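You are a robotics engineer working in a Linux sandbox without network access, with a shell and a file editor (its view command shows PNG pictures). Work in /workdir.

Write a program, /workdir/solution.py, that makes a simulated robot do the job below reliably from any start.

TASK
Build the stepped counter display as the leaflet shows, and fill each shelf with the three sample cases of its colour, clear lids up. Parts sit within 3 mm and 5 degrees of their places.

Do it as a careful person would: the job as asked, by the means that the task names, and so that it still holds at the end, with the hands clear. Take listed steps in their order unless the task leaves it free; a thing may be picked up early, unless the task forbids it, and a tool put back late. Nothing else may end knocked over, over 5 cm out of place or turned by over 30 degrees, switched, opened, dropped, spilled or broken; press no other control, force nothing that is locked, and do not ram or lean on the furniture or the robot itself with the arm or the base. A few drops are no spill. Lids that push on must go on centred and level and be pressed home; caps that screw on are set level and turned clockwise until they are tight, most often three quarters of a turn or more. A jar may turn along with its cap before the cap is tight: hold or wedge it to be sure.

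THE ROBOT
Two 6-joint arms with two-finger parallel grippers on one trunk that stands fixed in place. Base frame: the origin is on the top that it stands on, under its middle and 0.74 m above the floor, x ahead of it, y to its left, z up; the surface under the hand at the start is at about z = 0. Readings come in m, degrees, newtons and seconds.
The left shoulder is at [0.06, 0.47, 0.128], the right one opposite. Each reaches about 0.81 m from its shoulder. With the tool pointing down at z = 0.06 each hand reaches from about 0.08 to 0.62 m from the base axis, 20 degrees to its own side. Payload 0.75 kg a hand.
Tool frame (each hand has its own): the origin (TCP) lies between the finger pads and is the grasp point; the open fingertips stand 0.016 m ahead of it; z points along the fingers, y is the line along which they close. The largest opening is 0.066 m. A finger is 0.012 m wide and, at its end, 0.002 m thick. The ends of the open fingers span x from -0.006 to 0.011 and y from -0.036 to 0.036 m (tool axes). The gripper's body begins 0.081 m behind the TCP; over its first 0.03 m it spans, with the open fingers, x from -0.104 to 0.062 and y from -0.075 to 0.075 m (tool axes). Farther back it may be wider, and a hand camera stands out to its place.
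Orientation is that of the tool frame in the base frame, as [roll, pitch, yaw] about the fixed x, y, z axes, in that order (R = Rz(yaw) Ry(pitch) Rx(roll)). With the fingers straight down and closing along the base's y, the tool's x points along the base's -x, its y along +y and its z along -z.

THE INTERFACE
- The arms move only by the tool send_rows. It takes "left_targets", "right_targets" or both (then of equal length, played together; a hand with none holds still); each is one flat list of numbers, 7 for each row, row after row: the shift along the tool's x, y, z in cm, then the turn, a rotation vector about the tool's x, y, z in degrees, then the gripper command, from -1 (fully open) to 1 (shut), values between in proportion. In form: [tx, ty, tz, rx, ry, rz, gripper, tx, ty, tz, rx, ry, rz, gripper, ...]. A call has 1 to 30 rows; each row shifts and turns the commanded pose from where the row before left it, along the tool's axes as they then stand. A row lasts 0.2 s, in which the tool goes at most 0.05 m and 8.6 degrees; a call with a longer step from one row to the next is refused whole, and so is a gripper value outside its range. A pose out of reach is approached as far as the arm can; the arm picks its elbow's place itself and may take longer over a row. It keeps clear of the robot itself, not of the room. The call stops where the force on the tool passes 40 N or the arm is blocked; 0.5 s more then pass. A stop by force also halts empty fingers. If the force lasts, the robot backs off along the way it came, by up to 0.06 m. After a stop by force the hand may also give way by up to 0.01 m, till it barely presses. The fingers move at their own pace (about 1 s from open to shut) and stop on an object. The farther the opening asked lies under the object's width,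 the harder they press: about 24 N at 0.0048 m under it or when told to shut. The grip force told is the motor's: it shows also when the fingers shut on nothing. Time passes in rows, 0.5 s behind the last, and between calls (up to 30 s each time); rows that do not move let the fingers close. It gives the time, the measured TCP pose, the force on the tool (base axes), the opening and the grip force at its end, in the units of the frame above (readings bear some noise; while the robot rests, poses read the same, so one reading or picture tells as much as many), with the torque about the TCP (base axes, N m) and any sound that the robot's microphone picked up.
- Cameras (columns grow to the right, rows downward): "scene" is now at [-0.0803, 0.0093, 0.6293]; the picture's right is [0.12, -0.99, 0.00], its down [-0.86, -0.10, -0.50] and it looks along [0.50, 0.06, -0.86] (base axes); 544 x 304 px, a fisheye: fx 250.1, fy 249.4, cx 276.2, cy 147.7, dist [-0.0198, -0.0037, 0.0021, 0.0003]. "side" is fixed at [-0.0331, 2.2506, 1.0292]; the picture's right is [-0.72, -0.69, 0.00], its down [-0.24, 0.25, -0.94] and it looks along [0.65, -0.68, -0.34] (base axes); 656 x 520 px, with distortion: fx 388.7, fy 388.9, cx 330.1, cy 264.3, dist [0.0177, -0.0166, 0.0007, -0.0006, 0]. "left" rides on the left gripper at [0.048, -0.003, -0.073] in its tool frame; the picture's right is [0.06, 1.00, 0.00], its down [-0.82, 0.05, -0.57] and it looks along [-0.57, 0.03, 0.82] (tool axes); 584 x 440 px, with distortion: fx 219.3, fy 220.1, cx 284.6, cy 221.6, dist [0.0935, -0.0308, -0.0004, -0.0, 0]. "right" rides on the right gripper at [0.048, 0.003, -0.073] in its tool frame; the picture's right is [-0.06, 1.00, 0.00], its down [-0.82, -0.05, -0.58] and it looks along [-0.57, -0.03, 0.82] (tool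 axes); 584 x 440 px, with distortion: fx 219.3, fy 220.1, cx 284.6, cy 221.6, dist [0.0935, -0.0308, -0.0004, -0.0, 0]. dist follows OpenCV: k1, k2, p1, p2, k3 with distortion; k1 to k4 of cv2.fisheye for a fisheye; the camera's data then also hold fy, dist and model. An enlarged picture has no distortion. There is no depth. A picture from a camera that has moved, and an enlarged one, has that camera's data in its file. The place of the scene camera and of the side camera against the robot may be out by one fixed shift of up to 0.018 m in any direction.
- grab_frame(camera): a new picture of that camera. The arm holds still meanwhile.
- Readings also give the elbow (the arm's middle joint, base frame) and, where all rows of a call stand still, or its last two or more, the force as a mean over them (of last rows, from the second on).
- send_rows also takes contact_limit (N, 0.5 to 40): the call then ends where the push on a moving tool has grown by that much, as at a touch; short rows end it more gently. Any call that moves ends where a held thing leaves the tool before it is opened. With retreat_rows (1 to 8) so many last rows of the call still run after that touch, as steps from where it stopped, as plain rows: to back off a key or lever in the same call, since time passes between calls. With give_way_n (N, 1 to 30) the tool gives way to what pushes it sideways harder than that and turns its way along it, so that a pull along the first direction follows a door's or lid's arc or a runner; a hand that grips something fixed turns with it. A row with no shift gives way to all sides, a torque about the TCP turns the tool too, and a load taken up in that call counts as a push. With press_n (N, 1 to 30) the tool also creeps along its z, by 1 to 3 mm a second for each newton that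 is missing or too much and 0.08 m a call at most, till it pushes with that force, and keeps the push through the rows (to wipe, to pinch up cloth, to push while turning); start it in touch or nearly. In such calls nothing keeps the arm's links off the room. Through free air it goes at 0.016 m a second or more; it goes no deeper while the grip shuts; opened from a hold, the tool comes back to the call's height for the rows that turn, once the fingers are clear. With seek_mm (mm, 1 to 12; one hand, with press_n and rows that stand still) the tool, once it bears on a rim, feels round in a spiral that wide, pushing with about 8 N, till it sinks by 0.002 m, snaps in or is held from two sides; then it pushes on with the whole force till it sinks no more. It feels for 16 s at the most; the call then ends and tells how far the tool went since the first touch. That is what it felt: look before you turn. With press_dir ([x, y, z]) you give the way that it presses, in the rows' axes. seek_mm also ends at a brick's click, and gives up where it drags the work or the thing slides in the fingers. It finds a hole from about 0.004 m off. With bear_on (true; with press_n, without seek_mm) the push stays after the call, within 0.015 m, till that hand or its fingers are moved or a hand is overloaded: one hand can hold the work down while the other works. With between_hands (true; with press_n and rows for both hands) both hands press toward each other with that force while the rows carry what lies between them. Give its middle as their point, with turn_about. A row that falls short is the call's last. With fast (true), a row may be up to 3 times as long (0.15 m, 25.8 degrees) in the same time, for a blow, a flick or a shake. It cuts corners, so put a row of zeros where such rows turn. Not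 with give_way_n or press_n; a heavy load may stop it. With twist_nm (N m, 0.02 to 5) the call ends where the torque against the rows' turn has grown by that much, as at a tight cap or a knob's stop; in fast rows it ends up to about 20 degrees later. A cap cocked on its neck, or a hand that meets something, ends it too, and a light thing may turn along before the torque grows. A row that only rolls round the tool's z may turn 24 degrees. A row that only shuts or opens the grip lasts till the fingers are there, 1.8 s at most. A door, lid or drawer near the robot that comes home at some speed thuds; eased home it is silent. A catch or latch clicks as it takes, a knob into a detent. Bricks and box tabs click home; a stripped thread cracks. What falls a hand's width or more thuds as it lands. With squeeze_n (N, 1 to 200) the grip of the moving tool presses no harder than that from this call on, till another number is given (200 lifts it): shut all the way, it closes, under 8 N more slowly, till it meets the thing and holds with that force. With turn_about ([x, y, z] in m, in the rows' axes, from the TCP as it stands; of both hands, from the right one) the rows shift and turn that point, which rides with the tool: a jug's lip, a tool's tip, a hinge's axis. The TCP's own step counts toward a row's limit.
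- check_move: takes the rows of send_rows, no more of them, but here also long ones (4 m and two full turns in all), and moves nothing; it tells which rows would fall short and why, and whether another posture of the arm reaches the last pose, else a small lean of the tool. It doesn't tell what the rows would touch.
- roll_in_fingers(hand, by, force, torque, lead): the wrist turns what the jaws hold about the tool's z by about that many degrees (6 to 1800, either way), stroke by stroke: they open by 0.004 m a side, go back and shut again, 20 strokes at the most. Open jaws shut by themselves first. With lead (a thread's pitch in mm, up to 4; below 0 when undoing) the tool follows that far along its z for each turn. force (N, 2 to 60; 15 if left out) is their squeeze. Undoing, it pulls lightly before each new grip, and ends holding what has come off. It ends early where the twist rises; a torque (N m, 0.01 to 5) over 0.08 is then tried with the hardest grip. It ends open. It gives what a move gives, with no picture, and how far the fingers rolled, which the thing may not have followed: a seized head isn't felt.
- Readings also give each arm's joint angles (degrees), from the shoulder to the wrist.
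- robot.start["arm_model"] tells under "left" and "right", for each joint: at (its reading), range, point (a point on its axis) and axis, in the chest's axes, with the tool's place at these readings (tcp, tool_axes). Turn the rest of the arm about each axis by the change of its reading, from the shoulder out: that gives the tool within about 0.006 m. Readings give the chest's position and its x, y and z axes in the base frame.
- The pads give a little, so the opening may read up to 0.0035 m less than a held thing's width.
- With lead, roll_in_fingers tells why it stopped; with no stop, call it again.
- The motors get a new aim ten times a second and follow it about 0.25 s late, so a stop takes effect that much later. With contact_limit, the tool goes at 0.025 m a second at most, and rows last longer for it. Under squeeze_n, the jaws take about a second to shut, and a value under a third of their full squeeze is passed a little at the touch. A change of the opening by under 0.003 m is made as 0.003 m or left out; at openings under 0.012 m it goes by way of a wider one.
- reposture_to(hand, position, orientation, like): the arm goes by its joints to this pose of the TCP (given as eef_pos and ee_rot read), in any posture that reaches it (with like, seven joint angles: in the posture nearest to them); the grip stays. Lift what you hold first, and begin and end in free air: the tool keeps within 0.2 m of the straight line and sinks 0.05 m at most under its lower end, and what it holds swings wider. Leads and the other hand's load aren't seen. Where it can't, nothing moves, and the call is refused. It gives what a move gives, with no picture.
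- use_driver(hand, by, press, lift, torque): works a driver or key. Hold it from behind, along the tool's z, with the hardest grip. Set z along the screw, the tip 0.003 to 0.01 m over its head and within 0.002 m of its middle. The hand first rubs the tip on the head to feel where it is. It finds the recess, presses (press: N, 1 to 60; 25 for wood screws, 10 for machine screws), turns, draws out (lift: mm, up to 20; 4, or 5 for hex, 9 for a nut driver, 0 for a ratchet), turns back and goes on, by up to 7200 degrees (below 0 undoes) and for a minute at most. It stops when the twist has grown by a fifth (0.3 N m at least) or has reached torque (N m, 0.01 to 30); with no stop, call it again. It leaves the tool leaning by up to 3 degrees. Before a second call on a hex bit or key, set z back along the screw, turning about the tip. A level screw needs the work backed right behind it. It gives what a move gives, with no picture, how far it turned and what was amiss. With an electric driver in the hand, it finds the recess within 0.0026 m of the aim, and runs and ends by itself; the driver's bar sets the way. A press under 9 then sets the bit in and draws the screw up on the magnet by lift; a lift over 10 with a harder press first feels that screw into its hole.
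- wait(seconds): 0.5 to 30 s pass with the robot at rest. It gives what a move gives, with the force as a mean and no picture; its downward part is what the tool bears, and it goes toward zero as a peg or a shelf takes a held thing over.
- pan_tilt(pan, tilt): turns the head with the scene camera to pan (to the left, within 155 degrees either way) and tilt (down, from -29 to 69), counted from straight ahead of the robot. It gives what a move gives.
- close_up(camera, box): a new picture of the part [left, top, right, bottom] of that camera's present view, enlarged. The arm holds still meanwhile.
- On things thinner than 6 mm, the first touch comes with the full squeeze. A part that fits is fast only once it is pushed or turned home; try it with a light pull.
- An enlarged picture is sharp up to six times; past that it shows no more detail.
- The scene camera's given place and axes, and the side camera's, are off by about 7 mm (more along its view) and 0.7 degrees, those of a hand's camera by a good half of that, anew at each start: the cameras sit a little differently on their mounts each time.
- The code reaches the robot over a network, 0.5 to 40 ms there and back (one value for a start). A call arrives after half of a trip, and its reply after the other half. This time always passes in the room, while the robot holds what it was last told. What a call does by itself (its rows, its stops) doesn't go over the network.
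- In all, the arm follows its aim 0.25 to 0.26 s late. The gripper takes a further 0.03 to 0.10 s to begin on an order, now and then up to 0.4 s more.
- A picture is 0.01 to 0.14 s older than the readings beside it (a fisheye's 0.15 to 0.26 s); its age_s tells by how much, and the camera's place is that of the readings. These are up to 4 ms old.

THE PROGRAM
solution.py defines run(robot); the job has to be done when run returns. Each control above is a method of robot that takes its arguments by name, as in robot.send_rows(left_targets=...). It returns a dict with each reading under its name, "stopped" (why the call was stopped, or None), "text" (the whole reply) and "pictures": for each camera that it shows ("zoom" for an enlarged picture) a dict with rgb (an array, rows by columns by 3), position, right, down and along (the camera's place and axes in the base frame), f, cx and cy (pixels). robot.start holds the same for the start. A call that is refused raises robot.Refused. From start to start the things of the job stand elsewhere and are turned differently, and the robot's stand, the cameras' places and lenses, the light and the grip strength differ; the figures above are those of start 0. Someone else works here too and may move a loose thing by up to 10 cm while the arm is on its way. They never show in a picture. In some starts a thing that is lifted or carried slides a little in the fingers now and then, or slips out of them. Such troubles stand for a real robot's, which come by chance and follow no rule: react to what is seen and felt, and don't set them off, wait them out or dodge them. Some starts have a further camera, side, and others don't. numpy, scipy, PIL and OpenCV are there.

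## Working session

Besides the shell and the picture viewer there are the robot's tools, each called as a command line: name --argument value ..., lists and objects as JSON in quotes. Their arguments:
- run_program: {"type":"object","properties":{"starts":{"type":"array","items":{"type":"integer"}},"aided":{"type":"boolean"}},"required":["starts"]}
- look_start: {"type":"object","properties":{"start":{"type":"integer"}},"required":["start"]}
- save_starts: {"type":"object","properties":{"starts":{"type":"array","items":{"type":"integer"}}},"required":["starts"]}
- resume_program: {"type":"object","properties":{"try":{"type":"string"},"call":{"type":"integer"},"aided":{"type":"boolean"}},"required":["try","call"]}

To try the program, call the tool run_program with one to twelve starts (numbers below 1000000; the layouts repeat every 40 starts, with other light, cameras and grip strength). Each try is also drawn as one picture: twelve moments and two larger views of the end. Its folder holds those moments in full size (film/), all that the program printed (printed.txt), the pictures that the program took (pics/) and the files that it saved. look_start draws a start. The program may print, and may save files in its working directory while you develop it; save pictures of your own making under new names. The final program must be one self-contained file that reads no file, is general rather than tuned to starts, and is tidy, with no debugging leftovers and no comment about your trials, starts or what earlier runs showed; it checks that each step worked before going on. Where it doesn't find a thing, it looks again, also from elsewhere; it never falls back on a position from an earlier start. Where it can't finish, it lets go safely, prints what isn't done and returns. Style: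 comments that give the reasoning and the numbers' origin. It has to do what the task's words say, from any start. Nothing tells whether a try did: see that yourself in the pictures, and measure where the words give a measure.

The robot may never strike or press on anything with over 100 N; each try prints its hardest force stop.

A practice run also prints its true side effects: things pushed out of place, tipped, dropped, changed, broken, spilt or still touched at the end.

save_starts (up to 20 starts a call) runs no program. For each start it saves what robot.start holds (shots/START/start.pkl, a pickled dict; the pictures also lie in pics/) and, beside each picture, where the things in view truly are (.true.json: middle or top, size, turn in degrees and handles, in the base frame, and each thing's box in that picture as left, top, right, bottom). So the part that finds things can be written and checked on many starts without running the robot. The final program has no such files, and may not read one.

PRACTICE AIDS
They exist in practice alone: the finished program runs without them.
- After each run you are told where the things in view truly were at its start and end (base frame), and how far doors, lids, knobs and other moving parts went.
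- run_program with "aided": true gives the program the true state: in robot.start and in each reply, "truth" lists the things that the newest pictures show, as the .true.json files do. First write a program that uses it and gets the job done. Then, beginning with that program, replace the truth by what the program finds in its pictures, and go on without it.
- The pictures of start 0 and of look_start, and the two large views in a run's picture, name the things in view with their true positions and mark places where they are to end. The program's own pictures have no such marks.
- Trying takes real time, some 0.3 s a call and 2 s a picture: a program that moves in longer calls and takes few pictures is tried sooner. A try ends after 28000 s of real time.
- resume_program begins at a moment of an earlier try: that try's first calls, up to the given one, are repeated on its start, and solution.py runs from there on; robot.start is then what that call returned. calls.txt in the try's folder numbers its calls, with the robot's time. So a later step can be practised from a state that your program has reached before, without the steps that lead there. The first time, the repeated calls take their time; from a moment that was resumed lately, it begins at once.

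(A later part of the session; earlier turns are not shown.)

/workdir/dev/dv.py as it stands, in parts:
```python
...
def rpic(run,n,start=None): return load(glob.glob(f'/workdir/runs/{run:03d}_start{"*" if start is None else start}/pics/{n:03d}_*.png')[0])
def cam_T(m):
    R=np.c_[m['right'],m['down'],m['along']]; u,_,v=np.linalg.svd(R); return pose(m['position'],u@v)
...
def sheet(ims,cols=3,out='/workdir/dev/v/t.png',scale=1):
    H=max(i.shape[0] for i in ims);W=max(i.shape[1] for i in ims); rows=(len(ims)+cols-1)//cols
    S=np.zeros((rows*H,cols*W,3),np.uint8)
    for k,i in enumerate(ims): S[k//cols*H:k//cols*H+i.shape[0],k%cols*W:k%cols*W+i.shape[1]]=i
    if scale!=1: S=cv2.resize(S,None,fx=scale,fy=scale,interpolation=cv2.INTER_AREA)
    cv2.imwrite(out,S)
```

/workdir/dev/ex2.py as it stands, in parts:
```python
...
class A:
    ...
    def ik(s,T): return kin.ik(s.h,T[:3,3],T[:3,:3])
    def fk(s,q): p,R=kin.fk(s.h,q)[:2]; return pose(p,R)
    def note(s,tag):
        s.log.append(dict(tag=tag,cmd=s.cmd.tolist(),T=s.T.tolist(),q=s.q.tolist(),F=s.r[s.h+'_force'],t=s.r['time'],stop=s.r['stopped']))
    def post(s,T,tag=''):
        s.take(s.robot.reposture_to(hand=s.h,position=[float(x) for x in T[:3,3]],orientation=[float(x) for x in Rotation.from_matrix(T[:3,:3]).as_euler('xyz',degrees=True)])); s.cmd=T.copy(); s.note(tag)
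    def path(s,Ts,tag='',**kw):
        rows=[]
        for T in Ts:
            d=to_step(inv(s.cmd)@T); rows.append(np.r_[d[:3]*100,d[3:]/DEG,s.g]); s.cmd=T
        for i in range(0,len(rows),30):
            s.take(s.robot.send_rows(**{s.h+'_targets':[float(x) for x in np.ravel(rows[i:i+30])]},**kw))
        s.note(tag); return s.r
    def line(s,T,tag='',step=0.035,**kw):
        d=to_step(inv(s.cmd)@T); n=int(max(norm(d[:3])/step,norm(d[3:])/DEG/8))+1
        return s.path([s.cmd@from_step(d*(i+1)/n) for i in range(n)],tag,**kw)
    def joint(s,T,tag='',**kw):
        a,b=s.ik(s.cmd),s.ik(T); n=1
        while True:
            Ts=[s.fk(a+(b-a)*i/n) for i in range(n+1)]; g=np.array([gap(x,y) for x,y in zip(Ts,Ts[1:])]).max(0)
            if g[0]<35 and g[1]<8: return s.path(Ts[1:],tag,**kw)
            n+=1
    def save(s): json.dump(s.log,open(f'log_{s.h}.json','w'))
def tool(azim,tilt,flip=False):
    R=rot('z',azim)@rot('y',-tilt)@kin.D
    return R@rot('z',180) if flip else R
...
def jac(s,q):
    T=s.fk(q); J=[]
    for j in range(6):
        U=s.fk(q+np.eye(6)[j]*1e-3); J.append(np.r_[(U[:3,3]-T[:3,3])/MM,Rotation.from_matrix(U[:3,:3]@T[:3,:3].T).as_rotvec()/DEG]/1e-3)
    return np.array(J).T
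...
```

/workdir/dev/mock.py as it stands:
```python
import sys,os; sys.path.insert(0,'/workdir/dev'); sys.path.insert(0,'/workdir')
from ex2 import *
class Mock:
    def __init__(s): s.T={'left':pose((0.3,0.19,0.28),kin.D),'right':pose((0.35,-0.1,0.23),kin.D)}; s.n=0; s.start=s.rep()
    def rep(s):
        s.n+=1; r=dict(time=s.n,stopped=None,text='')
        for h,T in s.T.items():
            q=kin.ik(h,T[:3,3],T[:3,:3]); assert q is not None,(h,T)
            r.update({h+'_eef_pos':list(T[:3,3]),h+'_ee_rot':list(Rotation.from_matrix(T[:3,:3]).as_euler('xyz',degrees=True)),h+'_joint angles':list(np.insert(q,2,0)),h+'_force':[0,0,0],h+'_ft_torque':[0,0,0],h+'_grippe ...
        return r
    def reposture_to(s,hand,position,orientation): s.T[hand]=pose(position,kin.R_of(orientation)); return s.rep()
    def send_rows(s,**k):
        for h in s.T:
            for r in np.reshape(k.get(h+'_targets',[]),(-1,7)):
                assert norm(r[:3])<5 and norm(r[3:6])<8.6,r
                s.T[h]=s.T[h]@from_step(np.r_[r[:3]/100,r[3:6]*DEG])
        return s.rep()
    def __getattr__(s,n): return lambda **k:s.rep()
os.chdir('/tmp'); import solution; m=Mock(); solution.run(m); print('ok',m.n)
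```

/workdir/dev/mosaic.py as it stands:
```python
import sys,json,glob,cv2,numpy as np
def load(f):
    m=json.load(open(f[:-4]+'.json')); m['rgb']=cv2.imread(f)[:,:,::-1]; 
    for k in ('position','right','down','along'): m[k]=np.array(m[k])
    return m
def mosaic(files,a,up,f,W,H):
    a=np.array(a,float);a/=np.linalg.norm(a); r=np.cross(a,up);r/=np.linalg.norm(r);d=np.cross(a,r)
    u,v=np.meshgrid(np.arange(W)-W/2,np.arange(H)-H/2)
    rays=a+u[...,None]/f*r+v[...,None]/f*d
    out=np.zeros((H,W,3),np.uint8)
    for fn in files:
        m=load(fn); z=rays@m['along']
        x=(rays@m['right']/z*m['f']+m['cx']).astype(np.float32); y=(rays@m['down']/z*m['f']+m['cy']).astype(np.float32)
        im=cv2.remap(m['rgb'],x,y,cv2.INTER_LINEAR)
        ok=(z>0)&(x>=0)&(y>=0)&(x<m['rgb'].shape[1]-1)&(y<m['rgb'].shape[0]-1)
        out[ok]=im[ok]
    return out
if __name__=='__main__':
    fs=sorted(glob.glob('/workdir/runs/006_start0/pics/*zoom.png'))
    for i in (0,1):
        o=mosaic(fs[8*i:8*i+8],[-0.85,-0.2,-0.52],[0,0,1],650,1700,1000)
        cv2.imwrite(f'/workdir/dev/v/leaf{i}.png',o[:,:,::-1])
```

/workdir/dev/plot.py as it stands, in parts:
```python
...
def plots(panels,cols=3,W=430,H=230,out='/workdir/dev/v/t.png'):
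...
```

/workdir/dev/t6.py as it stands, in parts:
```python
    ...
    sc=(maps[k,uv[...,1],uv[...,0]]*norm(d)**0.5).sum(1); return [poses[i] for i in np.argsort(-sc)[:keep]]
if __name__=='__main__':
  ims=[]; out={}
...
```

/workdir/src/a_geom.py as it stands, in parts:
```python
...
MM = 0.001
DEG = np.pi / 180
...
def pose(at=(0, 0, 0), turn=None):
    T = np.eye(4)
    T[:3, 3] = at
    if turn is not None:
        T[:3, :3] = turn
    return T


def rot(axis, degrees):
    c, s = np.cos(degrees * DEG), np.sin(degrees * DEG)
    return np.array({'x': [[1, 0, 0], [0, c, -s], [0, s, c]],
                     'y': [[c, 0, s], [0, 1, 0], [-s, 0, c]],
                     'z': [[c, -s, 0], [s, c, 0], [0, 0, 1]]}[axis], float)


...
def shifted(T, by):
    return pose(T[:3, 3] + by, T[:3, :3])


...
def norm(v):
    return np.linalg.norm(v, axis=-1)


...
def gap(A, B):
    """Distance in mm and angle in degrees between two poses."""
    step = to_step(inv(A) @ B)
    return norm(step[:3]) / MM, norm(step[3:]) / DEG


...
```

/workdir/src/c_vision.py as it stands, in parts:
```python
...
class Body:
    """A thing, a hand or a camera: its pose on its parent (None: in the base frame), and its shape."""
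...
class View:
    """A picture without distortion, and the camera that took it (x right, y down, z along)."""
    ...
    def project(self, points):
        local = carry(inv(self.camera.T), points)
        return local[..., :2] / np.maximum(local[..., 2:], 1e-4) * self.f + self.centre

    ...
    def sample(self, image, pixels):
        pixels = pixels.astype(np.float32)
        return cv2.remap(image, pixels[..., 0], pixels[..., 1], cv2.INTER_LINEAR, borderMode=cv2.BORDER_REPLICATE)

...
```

```bash
cd /workdir/dev; cat > t8.py <<'E'
from ex2 import *
from plot import plots
np.set_printoptions(precision=2,suppress=True,linewidth=190)
s=[l for l in json.load(open(f'../runs/{sys.argv[1]}_start9/log_left.json')) if l['tag']=='servo']; Rz=rot('z',-45)
e=np.array([(np.array(l['T'])-l['want'])[:3,3] for l in s])@Rz*1000; a=np.array([gap(np.array(l['T']),np.array(l['want']))[1] for l in s])
e=e.reshape(3,5,14,3); a=a.reshape(3,5,14)
for m in range(3):
    for j in range(3): print(m,['rad','tan','z  '][j],np.sqrt((e[m,:,:,j]**2).mean(0)))
    print(m,'ang',a[m].mean(0))
E
python3 t8.py 019
```

```text
0 rad [1.31 0.41 0.77 1.29 1.2  1.08 0.98 0.74 1.01 0.61 0.76 0.53 1.13 1.07]
0 tan [1.94 0.79 0.26 0.6  0.39 0.55 0.41 0.53 0.28 0.13 0.51 1.   1.02 0.33]
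0 z   [3.03 1.62 2.45 1.75 1.8  2.42 2.06 0.93 2.88 2.21 2.   2.31 3.41 2.57]
0 ang [1.05 1.02 0.95 0.89 0.53 0.71 0.71 0.51 0.48 0.37 0.23 0.24 0.28 0.25]
1 rad [1.82 1.13 0.75 0.76 2.54 1.02 1.49 2.86 1.84 1.84 1.82 2.45 1.25 1.69]
1 tan [1.39 0.7  0.6  0.23 0.41 0.34 0.34 0.37 0.93 0.65 0.58 0.53 0.68 0.57]
1 z   [6.65 2.48 1.21 1.41 4.8  3.21 2.93 5.53 2.77 3.27 3.17 5.34 2.62 4.48]
1 ang [1.01 0.44 0.4  0.26 0.64 0.28 0.33 0.69 0.46 0.47 0.36 0.71 0.37 0.38]
2 rad [1.79 1.31 1.54 3.06 1.88 2.46 2.43 3.68 2.51 3.2  4.67 2.08 2.54 4.49]
2 tan [1.11 1.18 1.5  0.91 1.18 0.98 0.92 1.74 1.51 1.31 1.93 1.54 0.87 0.86]
2 z   [ 4.01  4.24  2.44  7.02  7.46  2.58  2.25  7.58  7.4   4.13 10.67  5.3   2.05  8.93]
2 ang [0.82 0.78 0.79 0.98 0.63 0.8  1.12 0.6  0.4  1.18 0.78 0.45 0.87 0.99]
```

```bash
cd /workdir/dev; cat > t8.py <<'E'
from ex2 import *
from plot import plots
h='left'; s=[l for l in json.load(open(f'../runs/019_start9/log_left.json')) if l['tag']=='servo'][:56]
Q=lambda T:kin.ik(h,np.array(T)[:3,3],np.array(T)[:3,:3])
w=np.array([Q(l['want']) for l in s]); m=np.array([Q(l['T']) for l in s]); c=np.array([Q(l['cmd']) for l in s]); r=np.array([l['q'] for l in s])
plots([(f'q{j} want/read/cmd',[w[:,j]-w[0,j],m[:,j]-w[0,j],c[:,j]-w[0,j]]) for j in (0,1,2,4)],2,W=800,H=330)
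E
python3 t8.py
```

```text
(no output)
```

View /workdir/dev/v/t.png

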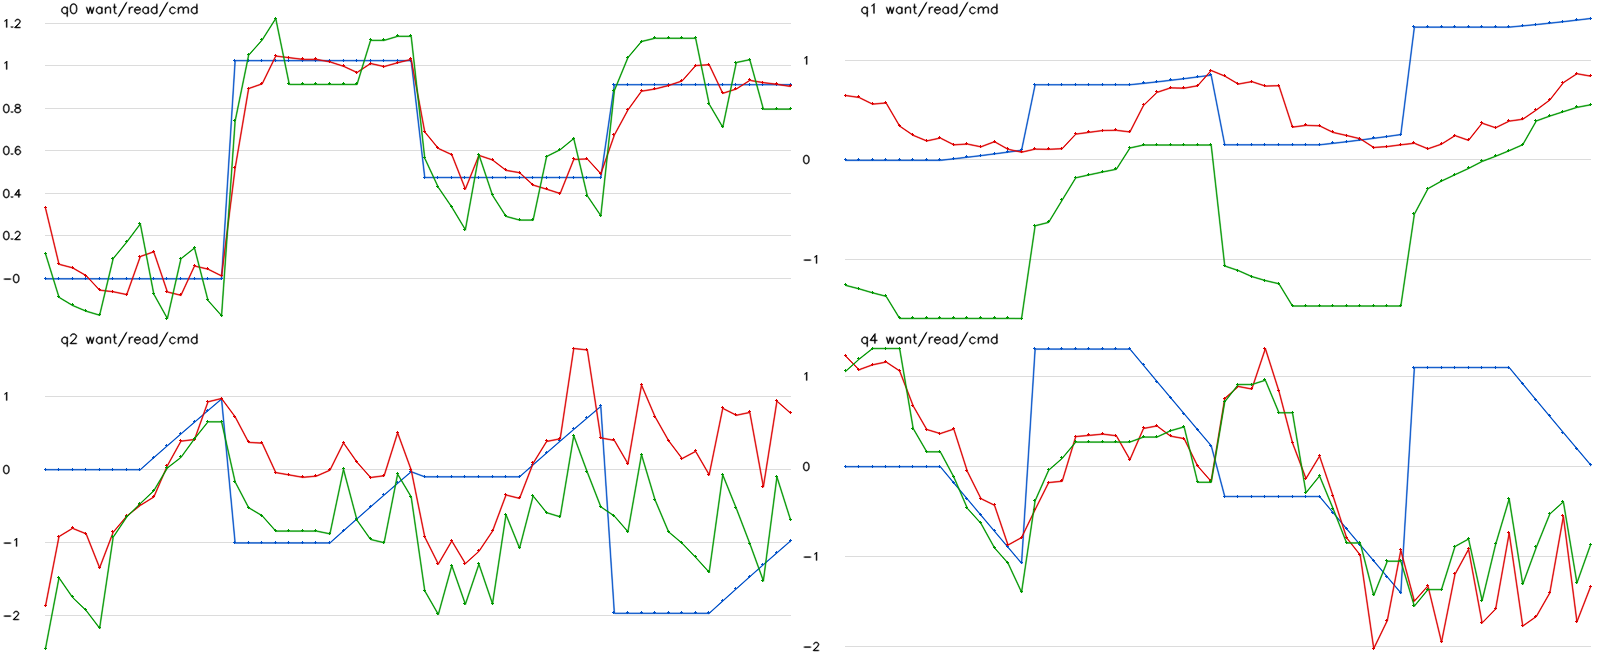

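```bash
cd /workdir; sed -i "s/F=s.r\[s.h+'_force'\],/F=s.r[s.h+'_force'],M=s.r[s.h+'_ft_torque'],/" dev/ex2.py; cat > solution.py <<'E'
import sys; sys.path.insert(0,'/workdir/dev')
from ex2 import *
def run(robot):
    L=A(robot,'left')
    L.post(pose((0.36,0.4,0.27),tool(0,0)),'post')
    L.joint(pose((0.49,0.03,0.15),tool(-42,25)),'j')
    for j,st,n in ((2,0.15,10),(4,0.12,8),(1,0.2,9),(0,0.08,7),(3,0.12,7)):
        for sg in [-1]*n+[1]*2*n+[-1]*2*n+[1]*n:
            q=L.ik(L.cmd); q[j]+=sg*st; L.path([L.fk(q)],f'q{j}')
    L.save()
E
python3 dev/mock.py
```

```text
ok 249
```

run_program --starts '[9]'

```text
start 9: the program ran to its end; ended at 185 s after 248 calls; force stops 0; side effects: none; picture: runs/020_start9/film.png
truly, at the start (base frame, m): display plinth middle [0.502, -0.047, 0.011], turned 108.0 degrees; stepped cheek middle [0.532, 0.149, 0.055], turned 90.0 degrees; stepped cheek middle [0.532, 0.197, 0.055], turned 90.0 degrees; display shelf middle [0.54, -0.365, 0.009], turned 97.0 degrees; sample case middle [0.533, 0.307, 0.013], turned 83.0 degrees; sample case middle [0.423, 0.299, 0.013], turned 99.0 degrees; sample case middle [0.558, 0.247, 0.013], turned -155.0 degrees; display shelf middle [0.467, -0.375, 0.009], turned 97.0 degrees; sample case middle [0.608, 0.367, 0.013], turned 93.0 degrees; sample case middle [0.417, 0.242, 0.013], turned 168.0 degrees; sample case middle [0.496, 0.255, 0.013], turned -81.0 degrees; display shelf middle [0.614, -0.356, 0.009], turned 97.0 degrees; sample case middle [0.362, 0.332, 0.009], turned -81.0 degrees; sample case middle [0.557, 0.369, 0.013], turned 87.0 degrees; sample case middle [0.608, 0.307, 0.013], turned 88.0 degrees; header sign middle [0.406, -0.383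, 0.042], turned 97.0 degrees
truly, at the end (base frame, m): display plinth middle [0.502, -0.047, 0.011], turned 108.0 degrees; stepped cheek middle [0.532, 0.149, 0.055], turned 90.0 degrees; stepped cheek middle [0.532, 0.197, 0.055], turned 90.0 degrees; display shelf middle [0.54, -0.365, 0.009], turned 97.0 degrees; sample case middle [0.533, 0.307, 0.013], turned 83.0 degrees; sample case middle [0.423, 0.299, 0.013], turned 99.0 degrees; sample case middle [0.558, 0.247, 0.013], turned -155.0 degrees; display shelf middle [0.467, -0.375, 0.009], turned 97.0 degrees; sample case middle [0.608, 0.367, 0.013], turned 93.0 degrees; sample case middle [0.417, 0.242, 0.013], turned 168.0 degrees; sample case middle [0.496, 0.255, 0.013], turned -81.0 degrees; display shelf middle [0.614, -0.356, 0.009], turned 97.0 degrees; sample case middle [0.362, 0.332, 0.009], turned -81.0 degrees; sample case middle [0.557, 0.369, 0.013], turned 87.0 degrees; sample case middle [0.608, 0.307, 0.013], turned 88.0 degrees; header sign middle [0.406, -0.383, 0.042], turned 97.0 degrees
```

```bash
cd /workdir/dev; cat > t8.py <<'E'
from ex2 import *
from plot import plots
h='left'; s=json.load(open(f'../runs/020_start9/log_left.json'))[1:]
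class B: h='left'; fk=A.fk
Q=lambda T:kin.ik(h,np.array(T)[:3,3],np.array(T)[:3,:3])
m=np.array([Q(l['T']) for l in s]); c=np.array([Q(l['cmd']) for l in s]); r=np.array([l['q'] for l in s])
tau=np.array([(jac(B(),q)*np.array([MM]*3+[DEG]*3)[:,None]/DEG).T@np.r_[l['F'],l['M']] for q,l in zip(m,s)])
P=[]
for j in (0,1,2,3,4): P+=[(f'q{j} cmd/read',[c[:,j]-c[0,j],(r[:,j]+m[:,j])/2-c[0,j]]),(f'tau{j}',[tau[:,j]])]
plots(P,2,W=850,H=210)
E
python3 t8.py
```

```text
(no output)
```

View /workdir/dev/v/t.png

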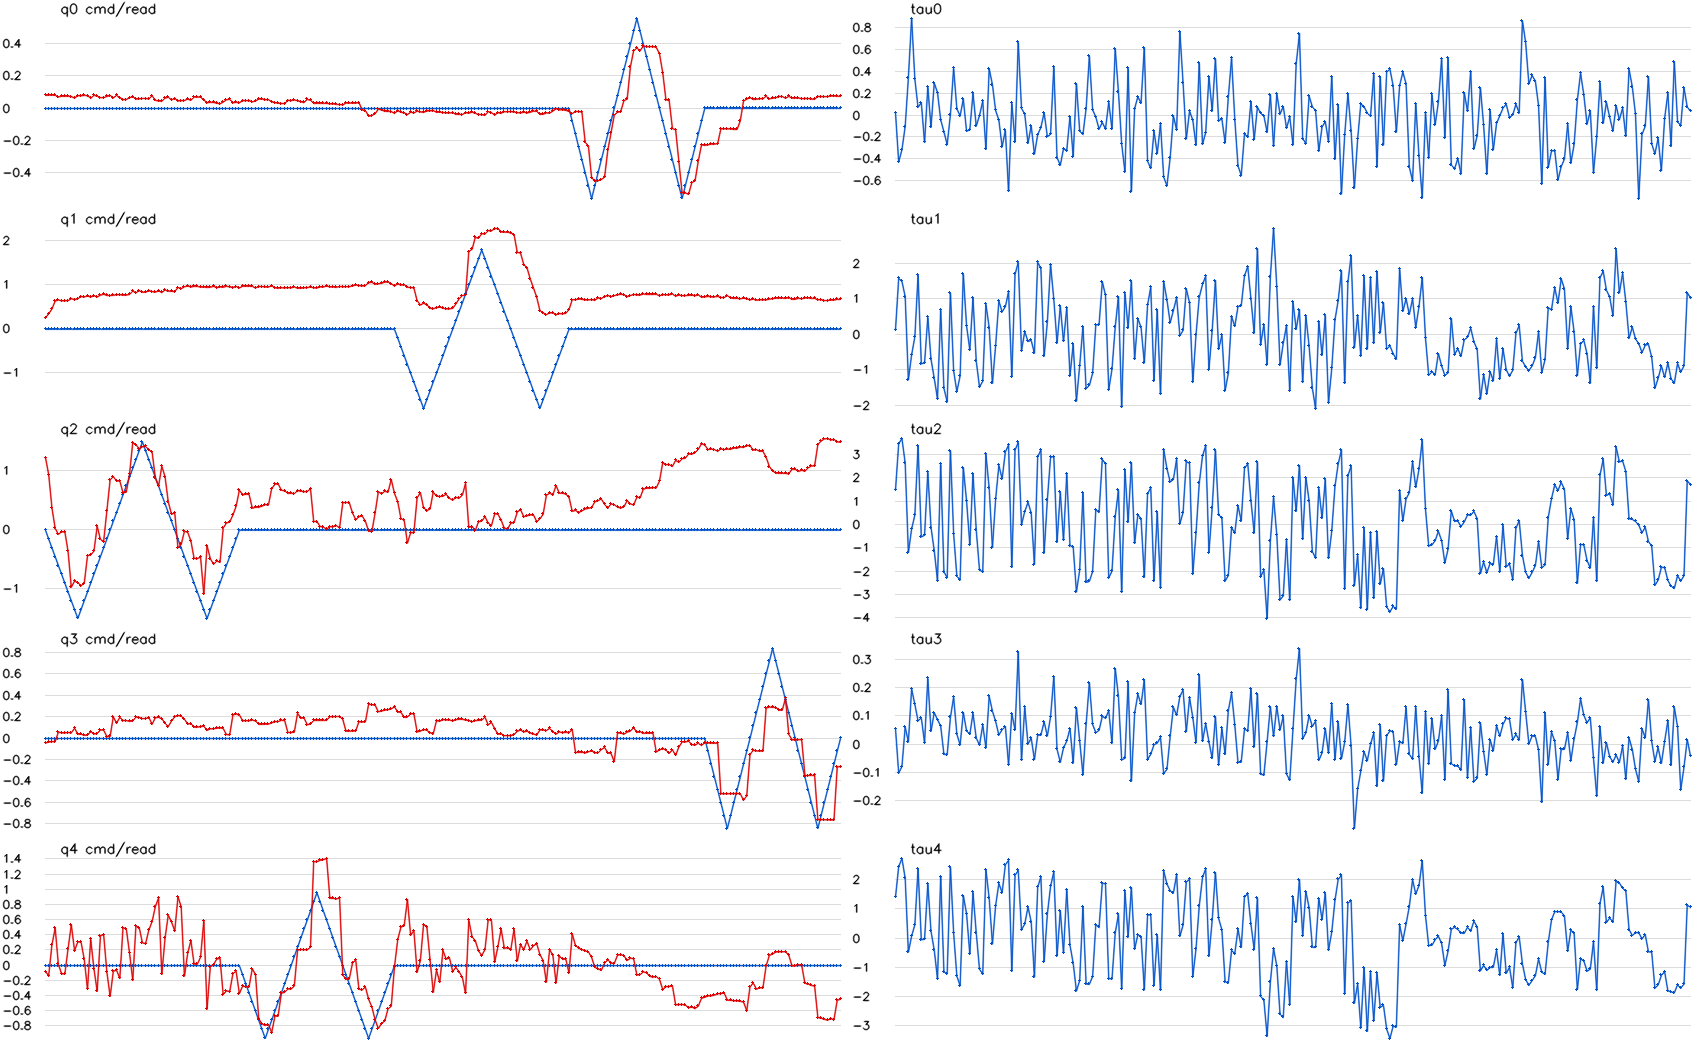

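```bash
cd /workdir
cat > solution.py <<'E'
import sys; sys.path.insert(0,'/workdir/dev')
from ex2 import *
def servo3(s,T,gain,rows):
    e=(T[:3,3]-s.T[:3,3])*gain; c=s.cmd
    s.path([shifted(c,e*(i+1)/rows) for i in range(rows)],'servo'); s.log[-1].update(want=T.tolist())
def run(robot):
    L=A(robot,'left')
    L.post(pose((0.36,0.4,0.27),tool(0,0)),'post')
    for p,t,gain,rows in (((0.49,0.03,0.10),25,0.7,1),((0.49,0.03,0.10),25,0.7,3),((0.49,0.03,0.10),25,1.0,1),((0.49,0.03,0.10),40,0.7,1)):
        rng=np.random.default_rng(1)
        for i in range(4):
            L.joint(pose(np.add(p,[0,0,0.05]),tool(-42,t)),'j'); L.line(shifted(L.cmd,[0,0,-0.04]))
            T=shifted(L.T,rng.uniform(-3,3,3)*MM-[0,0,0.003])
            for it in range(7): servo3(L,T,gain,rows)
            for it in range(7): servo3(L,shifted(T,[0,0,-0.001*(it+1)]),gain,rows)
    L.save()
E
python3 dev/mock.py
```

```text
ok 258
```

run_program --starts '[9]'

```text
start 9: the program ran to its end; ended at 218 s after 257 calls; force stops 0; side effects: none; picture: runs/021_start9/film.png
truly, at the start (base frame, m): display plinth middle [0.502, -0.047, 0.011], turned 108.0 degrees; stepped cheek middle [0.532, 0.149, 0.055], turned 90.0 degrees; stepped cheek middle [0.532, 0.197, 0.055], turned 90.0 degrees; display shelf middle [0.54, -0.365, 0.009], turned 97.0 degrees; sample case middle [0.533, 0.307, 0.013], turned 83.0 degrees; sample case middle [0.423, 0.299, 0.013], turned 99.0 degrees; sample case middle [0.558, 0.247, 0.013], turned -155.0 degrees; display shelf middle [0.467, -0.375, 0.009], turned 97.0 degrees; sample case middle [0.608, 0.367, 0.013], turned 93.0 degrees; sample case middle [0.417, 0.242, 0.013], turned 168.0 degrees; sample case middle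 [0.496, 0.255, 0.013], turned -81.0 degrees; display shelf middle [0.614, -0.356, 0.009], turned 97.0 degrees; sample case middle [0.362, 0.332, 0.009], turned -81.0 degrees; sample case middle [0.557, 0.369, 0.013], turned 87.0 degrees; sample case middle [0.608, 0.307, 0.013], turned 88.0 degrees; header sign middle [0.406, -0.383, 0.042], turned 97.0 degrees
truly, at the end (base frame, m): display plinth middle [0.502, -0.047, 0.011], turned 108.0 degrees; stepped cheek middle [0.532, 0.149, 0.055], turned 90.0 degrees; stepped cheek middle [0.532, 0.197, 0.055], turned 90.0 degrees; display shelf middle [0.54, -0.365, 0.009], turned 97.0 degrees; sample case middle [0.533, 0.307, 0.013], turned 83.0 degrees; sample case middle [0.423, 0.299, 0.013], turned 99.0 degrees; display shelf middle [0.467, -0.375, 0.009], turned 97.0 degrees; sample case middle [0.608, 0.367, 0.013], turned 93.0 degrees; sample case middle [0.417, 0.242, 0.013], turned 168.0 degrees; sample case middle [0.496, 0.255, 0.013], turned -81.0 degrees; display shelf middle [0.614, -0.356, 0.009], turned 97.0 degrees; sample case middle [0.362, 0.332, 0.009], turned -81.0 degrees; sample case middle [0.557, 0.369, 0.013], turned 87.0 degrees; header sign middle [0.406, -0.383, 0.042], turned 97.0 degrees; leaflet middle [0.194, 0.019, 0.133], turned 91.0 degrees; case tray middle [0.532, 0.267, 0.008], turned 90.0 degrees
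```

```bash
cd /workdir/dev; cat > t8.py <<'E'
from ex2 import *
np.set_printoptions(precision=2,suppress=True,linewidth=190)
s=[l for l in json.load(open(f'../runs/{sys.argv[1]}_start9/log_left.json')) if l['tag']=='servo']; Rz=rot('z',-45)
e=np.array([(np.array(l['T'])-l['want'])[:3,3] for l in s])@Rz*1000; a=np.array([gap(np.array(l['T']),np.array(l['want']))[1] for l in s])
e=e.reshape(4,4,14,3); a=a.reshape(4,4,14)
for m in range(4):
    for j in range(3): print(m,['rad','tan','z  '][j],np.sqrt((e[m,:,:,j]**2).mean(0)))
    print(m,'ang',a[m].mean(0))
print(e[0,0].T); print(e[0,1].T)
E
python3 t8.py 021
```

```text
0 rad [1.73 1.02 1.01 0.56 1.26 0.73 0.36 0.47 1.08 0.48 0.47 0.44 0.8  0.26]
0 tan [1.26 1.29 1.08 1.07 0.65 0.75 0.51 0.46 0.45 0.51 0.54 0.52 0.39 0.49]
0 z   [3.41 3.45 3.51 3.4  2.87 1.21 1.58 2.25 2.59 1.11 0.99 1.53 2.56 1.43]
0 ang [0.28 0.39 0.59 0.53 0.7  0.55 0.52 0.5  0.38 0.4  0.4  0.38 0.27 0.28]
1 rad [1.65 1.   0.56 0.73 0.83 0.78 0.82 0.64 1.17 1.02 0.67 0.49 0.32 0.63]
1 tan [1.15 0.69 0.62 0.47 0.63 0.46 0.65 0.57 0.64 0.71 0.45 0.47 0.29 0.24]
1 z   [2.38 2.63 2.43 2.14 1.67 1.18 1.17 2.67 3.95 2.49 0.78 0.99 1.57 2.45]
1 ang [0.13 0.28 0.38 0.52 0.59 0.63 0.58 0.51 0.26 0.29 0.31 0.24 0.26 0.35]
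2 rad [1.35 0.77 0.59 0.37 0.87 0.65 0.62 0.65 1.04 0.95 0.79 1.17 0.34 0.52]
2 tan [1.39 0.93 0.94 0.6  0.67 0.65 0.69 0.85 0.72 0.6  0.6  0.72 0.86 0.81]
2 z   [4.68 2.21 1.98 1.53 1.87 1.25 2.29 1.37 2.11 2.77 3.36 3.52 2.23 1.63]
2 ang [0.41 0.5  0.61 0.56 0.48 0.49 0.36 0.35 0.41 0.41 0.4  0.39 0.31 0.3 ]
3 rad [1.95 0.94 0.42 0.39 0.9  1.21 0.7  0.7  0.79 1.01 0.68 0.96 0.61 0.4 ]
3 tan [1.38 1.33 0.91 0.87 0.58 0.27 0.29 0.26 0.42 0.42 0.49 0.48 0.57 0.44]
3 z   [2.32 2.1  1.84 2.19 2.4  2.31 0.79 1.43 2.9  2.72 2.   1.63 1.1  1.87]
3 ang [0.33 0.32 0.33 0.41 0.59 0.74 0.69 0.67 0.54 0.52 0.46 0.36 0.32 0.29]
[[ 1.3   0.02 -0.26 -0.61 -1.82 -0.47  0.23  0.87  1.93 -0.05 -0.12 -0.19 -0.19 -0.05]
 [-1.82 -1.96  1.15  1.22  0.87  1.22  0.51  0.44 -0.33 -0.62 -0.69 -0.62 -0.62 -0.62]
 [ 1.24 -2.96 -3.86 -4.36 -3.16  1.34  2.64  3.84  4.34 -1.96 -1.16 -0.26  0.74  1.74]]
[[-2.84 -1.36 -0.72  0.06  0.06  0.13  0.13  0.2   0.76  0.55  0.06 -0.01  0.13  0.06]
 [-1.25 -1.18 -1.25 -1.32 -0.19 -0.12 -0.12 -0.04  0.24  0.17  0.24  0.31  0.31  0.52]
 [-3.14 -1.74 -0.94 -0.04  0.06  0.06  0.06  1.06  2.16  0.36 -0.64  0.16  0.86  1.46]]
```

```bash
cd /workdir
cat > src/b_chain.py <<'E'
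from a_geom import *


# ------------------------------------------------------------------ an arm's joints

DOWN = rot('y', 180)  # the tool's axes with the fingers straight down
TIP = np.array([2.5, 0, 16]) * MM  # middle of the fingertips in the tool frame


def grasp(tip, heading, lean):
    """The tool's pose with its fingertips at tip (mm), leaning toward the heading and closing across it.

    With a positive lean the hand's camera hangs under the fingers, with a negative one it stands above them.
    """
    turn = rot('z', heading) @ rot('y', -lean) @ DOWN
    return pose(np.array(tip) * MM - turn @ TIP, turn)


class Chain:
    """Waist, shoulder, elbow, forearm roll, wrist pitch, wrist roll (degrees); lengths from robot.start['arm_model']."""
    UPPER, FORE, HAND = np.array([0.05955, 0, 0.3]), 0.3, 0.1998
    CRANK = np.arctan2(UPPER[0], UPPER[2]) / DEG  # the elbow's angle when the arm is straight
    # Inside the joints' ranges, and away from the straight elbow and the straight wrist, where control is poor.
    LOW, HIGH = np.array([-120, -90, 22, -150, 12, -172]), np.array([120, 68, 165, 150, 123, 172])

    def __init__(self, side):
        self.shoulder = np.array([0.06, 0.47 * side, 0.128])

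    def links(self, q):
        """The poses of the upper arm, the forearm, the wrist and the tool."""
        upper = pose(self.shoulder, rot('z', q[0]) @ rot('y', q[1]))
        fore = upper @ pose(self.UPPER, rot('y', q[2]))
        wrist = fore @ pose((0, 0, self.FORE), rot('z', q[3]) @ rot('y', q[4]))
        return upper, fore, wrist, wrist @ pose((0, 0, self.HAND), rot('z', q[5]))

    def tool(self, q):
        return self.links(q)[3]

    def joints(self, T):
        """The angles that bring the tool to T, or as near as the arm's length lets it."""
        wrist = T[:3, 3] - T[:3, 2] * self.HAND - self.shoulder
        upper = norm(self.UPPER)
        cosine = np.clip((wrist @ wrist - upper ** 2 - self.FORE ** 2) / (2 * upper * self.FORE), -1, 1)
        bend = np.arccos(cosine)
        slope = np.arctan2(norm(wrist[:2]), wrist[2]) - np.arctan2(self.FORE * np.sin(bend), upper + self.FORE * cosine)
        waist = np.arctan2(wrist[1], wrist[0])
        M = (rot('z', waist / DEG) @ rot('y', (slope + bend) / DEG)).T @ T[:3, :3]
        return np.array([waist, slope - self.CRANK * DEG, bend + self.CRANK * DEG, np.arctan2(M[1, 2], M[0, 2]),
                         np.arccos(np.clip(M[2, 2], -1, 1)), np.arctan2(M[2, 1], -M[2, 0])]) / DEG

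    def slack(self, q):
        """How many degrees the nearest joint has left."""
        return min((q - self.LOW).min(), (self.HIGH - q).min())
E
cd dev; cat > t9.py <<'E'
from dv import *
import pshapes as ps
def truth(s):
    t={}
    for f in glob.glob(f'/workdir/shots/{s}/pics/*.true.json'):
        for x in json.load(open(f))['things']: t.setdefault(x['name'],{})[tuple(x['centre'])]=x
    return {k:list(v.values()) for k,v in t.items()}
if __name__=='__main__':
  ims=[]
  for s in range(10):
    m=rpic(9,9,s); v=View(m,Body('c',local=cam_T(m)))
    g=np.array([(x,y,0) for x in np.arange(0.35,0.7,0.01) for y in np.arange(-0.5,0.5,0.01)]); c=v.sample(v.rgb,v.project(g)[None])[0]
    c=c[c.sum(1)>np.percentile(c.sum(1),60)]; w=np.median(c,0); print(s,w,end=' ')
    row=[]
    for n in (6,7,8):
        m=rpic(9,n,s); rgb=cv2.GaussianBlur((m['rgb']/w).astype(np.float32),(0,0),1.2); row.append(rgb[100:450])
    rgb=np.concatenate(row,1); hsv=cv2.cvtColor(rgb,cv2.COLOR_RGB2HSV); k=(hsv[...,1]>0.2)&(hsv[...,2]>0.15)
    H=np.histogram2d(hsv[...,1][k],(hsv[...,0][k]+60)%360,[50,360],[[0,1],[0,360]])[0]; im=cv2.resize(cv2.applyColorMap((np.log1p(H)*40).clip(0,255).astype(np.uint8),cv2.COLORMAP_JET),(720,150),interpolation=0)
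    for h in range(-60,300,20): cv2.putText(im,str(h),((h+60)*2,12),0,0.35,(255,255,255),1); cv2.line(im,((h+60)*2,0),((h+60)*2,20),(255,255,255))
    ims.append(im)
  sheet(ims,2)
E
python3 t9.py
```

```text
0 [148.62 140.1  128.05] 1 [119.8  105.9   93.49] 2 [128.98 116.21  97.86] 3 [138.06 122.12 106.62] 4 [173.95 134.89 105.22] 5 [168.8  157.19 143.94] 6 [115.53 106.59  94.17] 7 [171.79 151.33 130.66] 8 [112.84 103.    92.03] 9 [124.71 122.84 115.47] 
```

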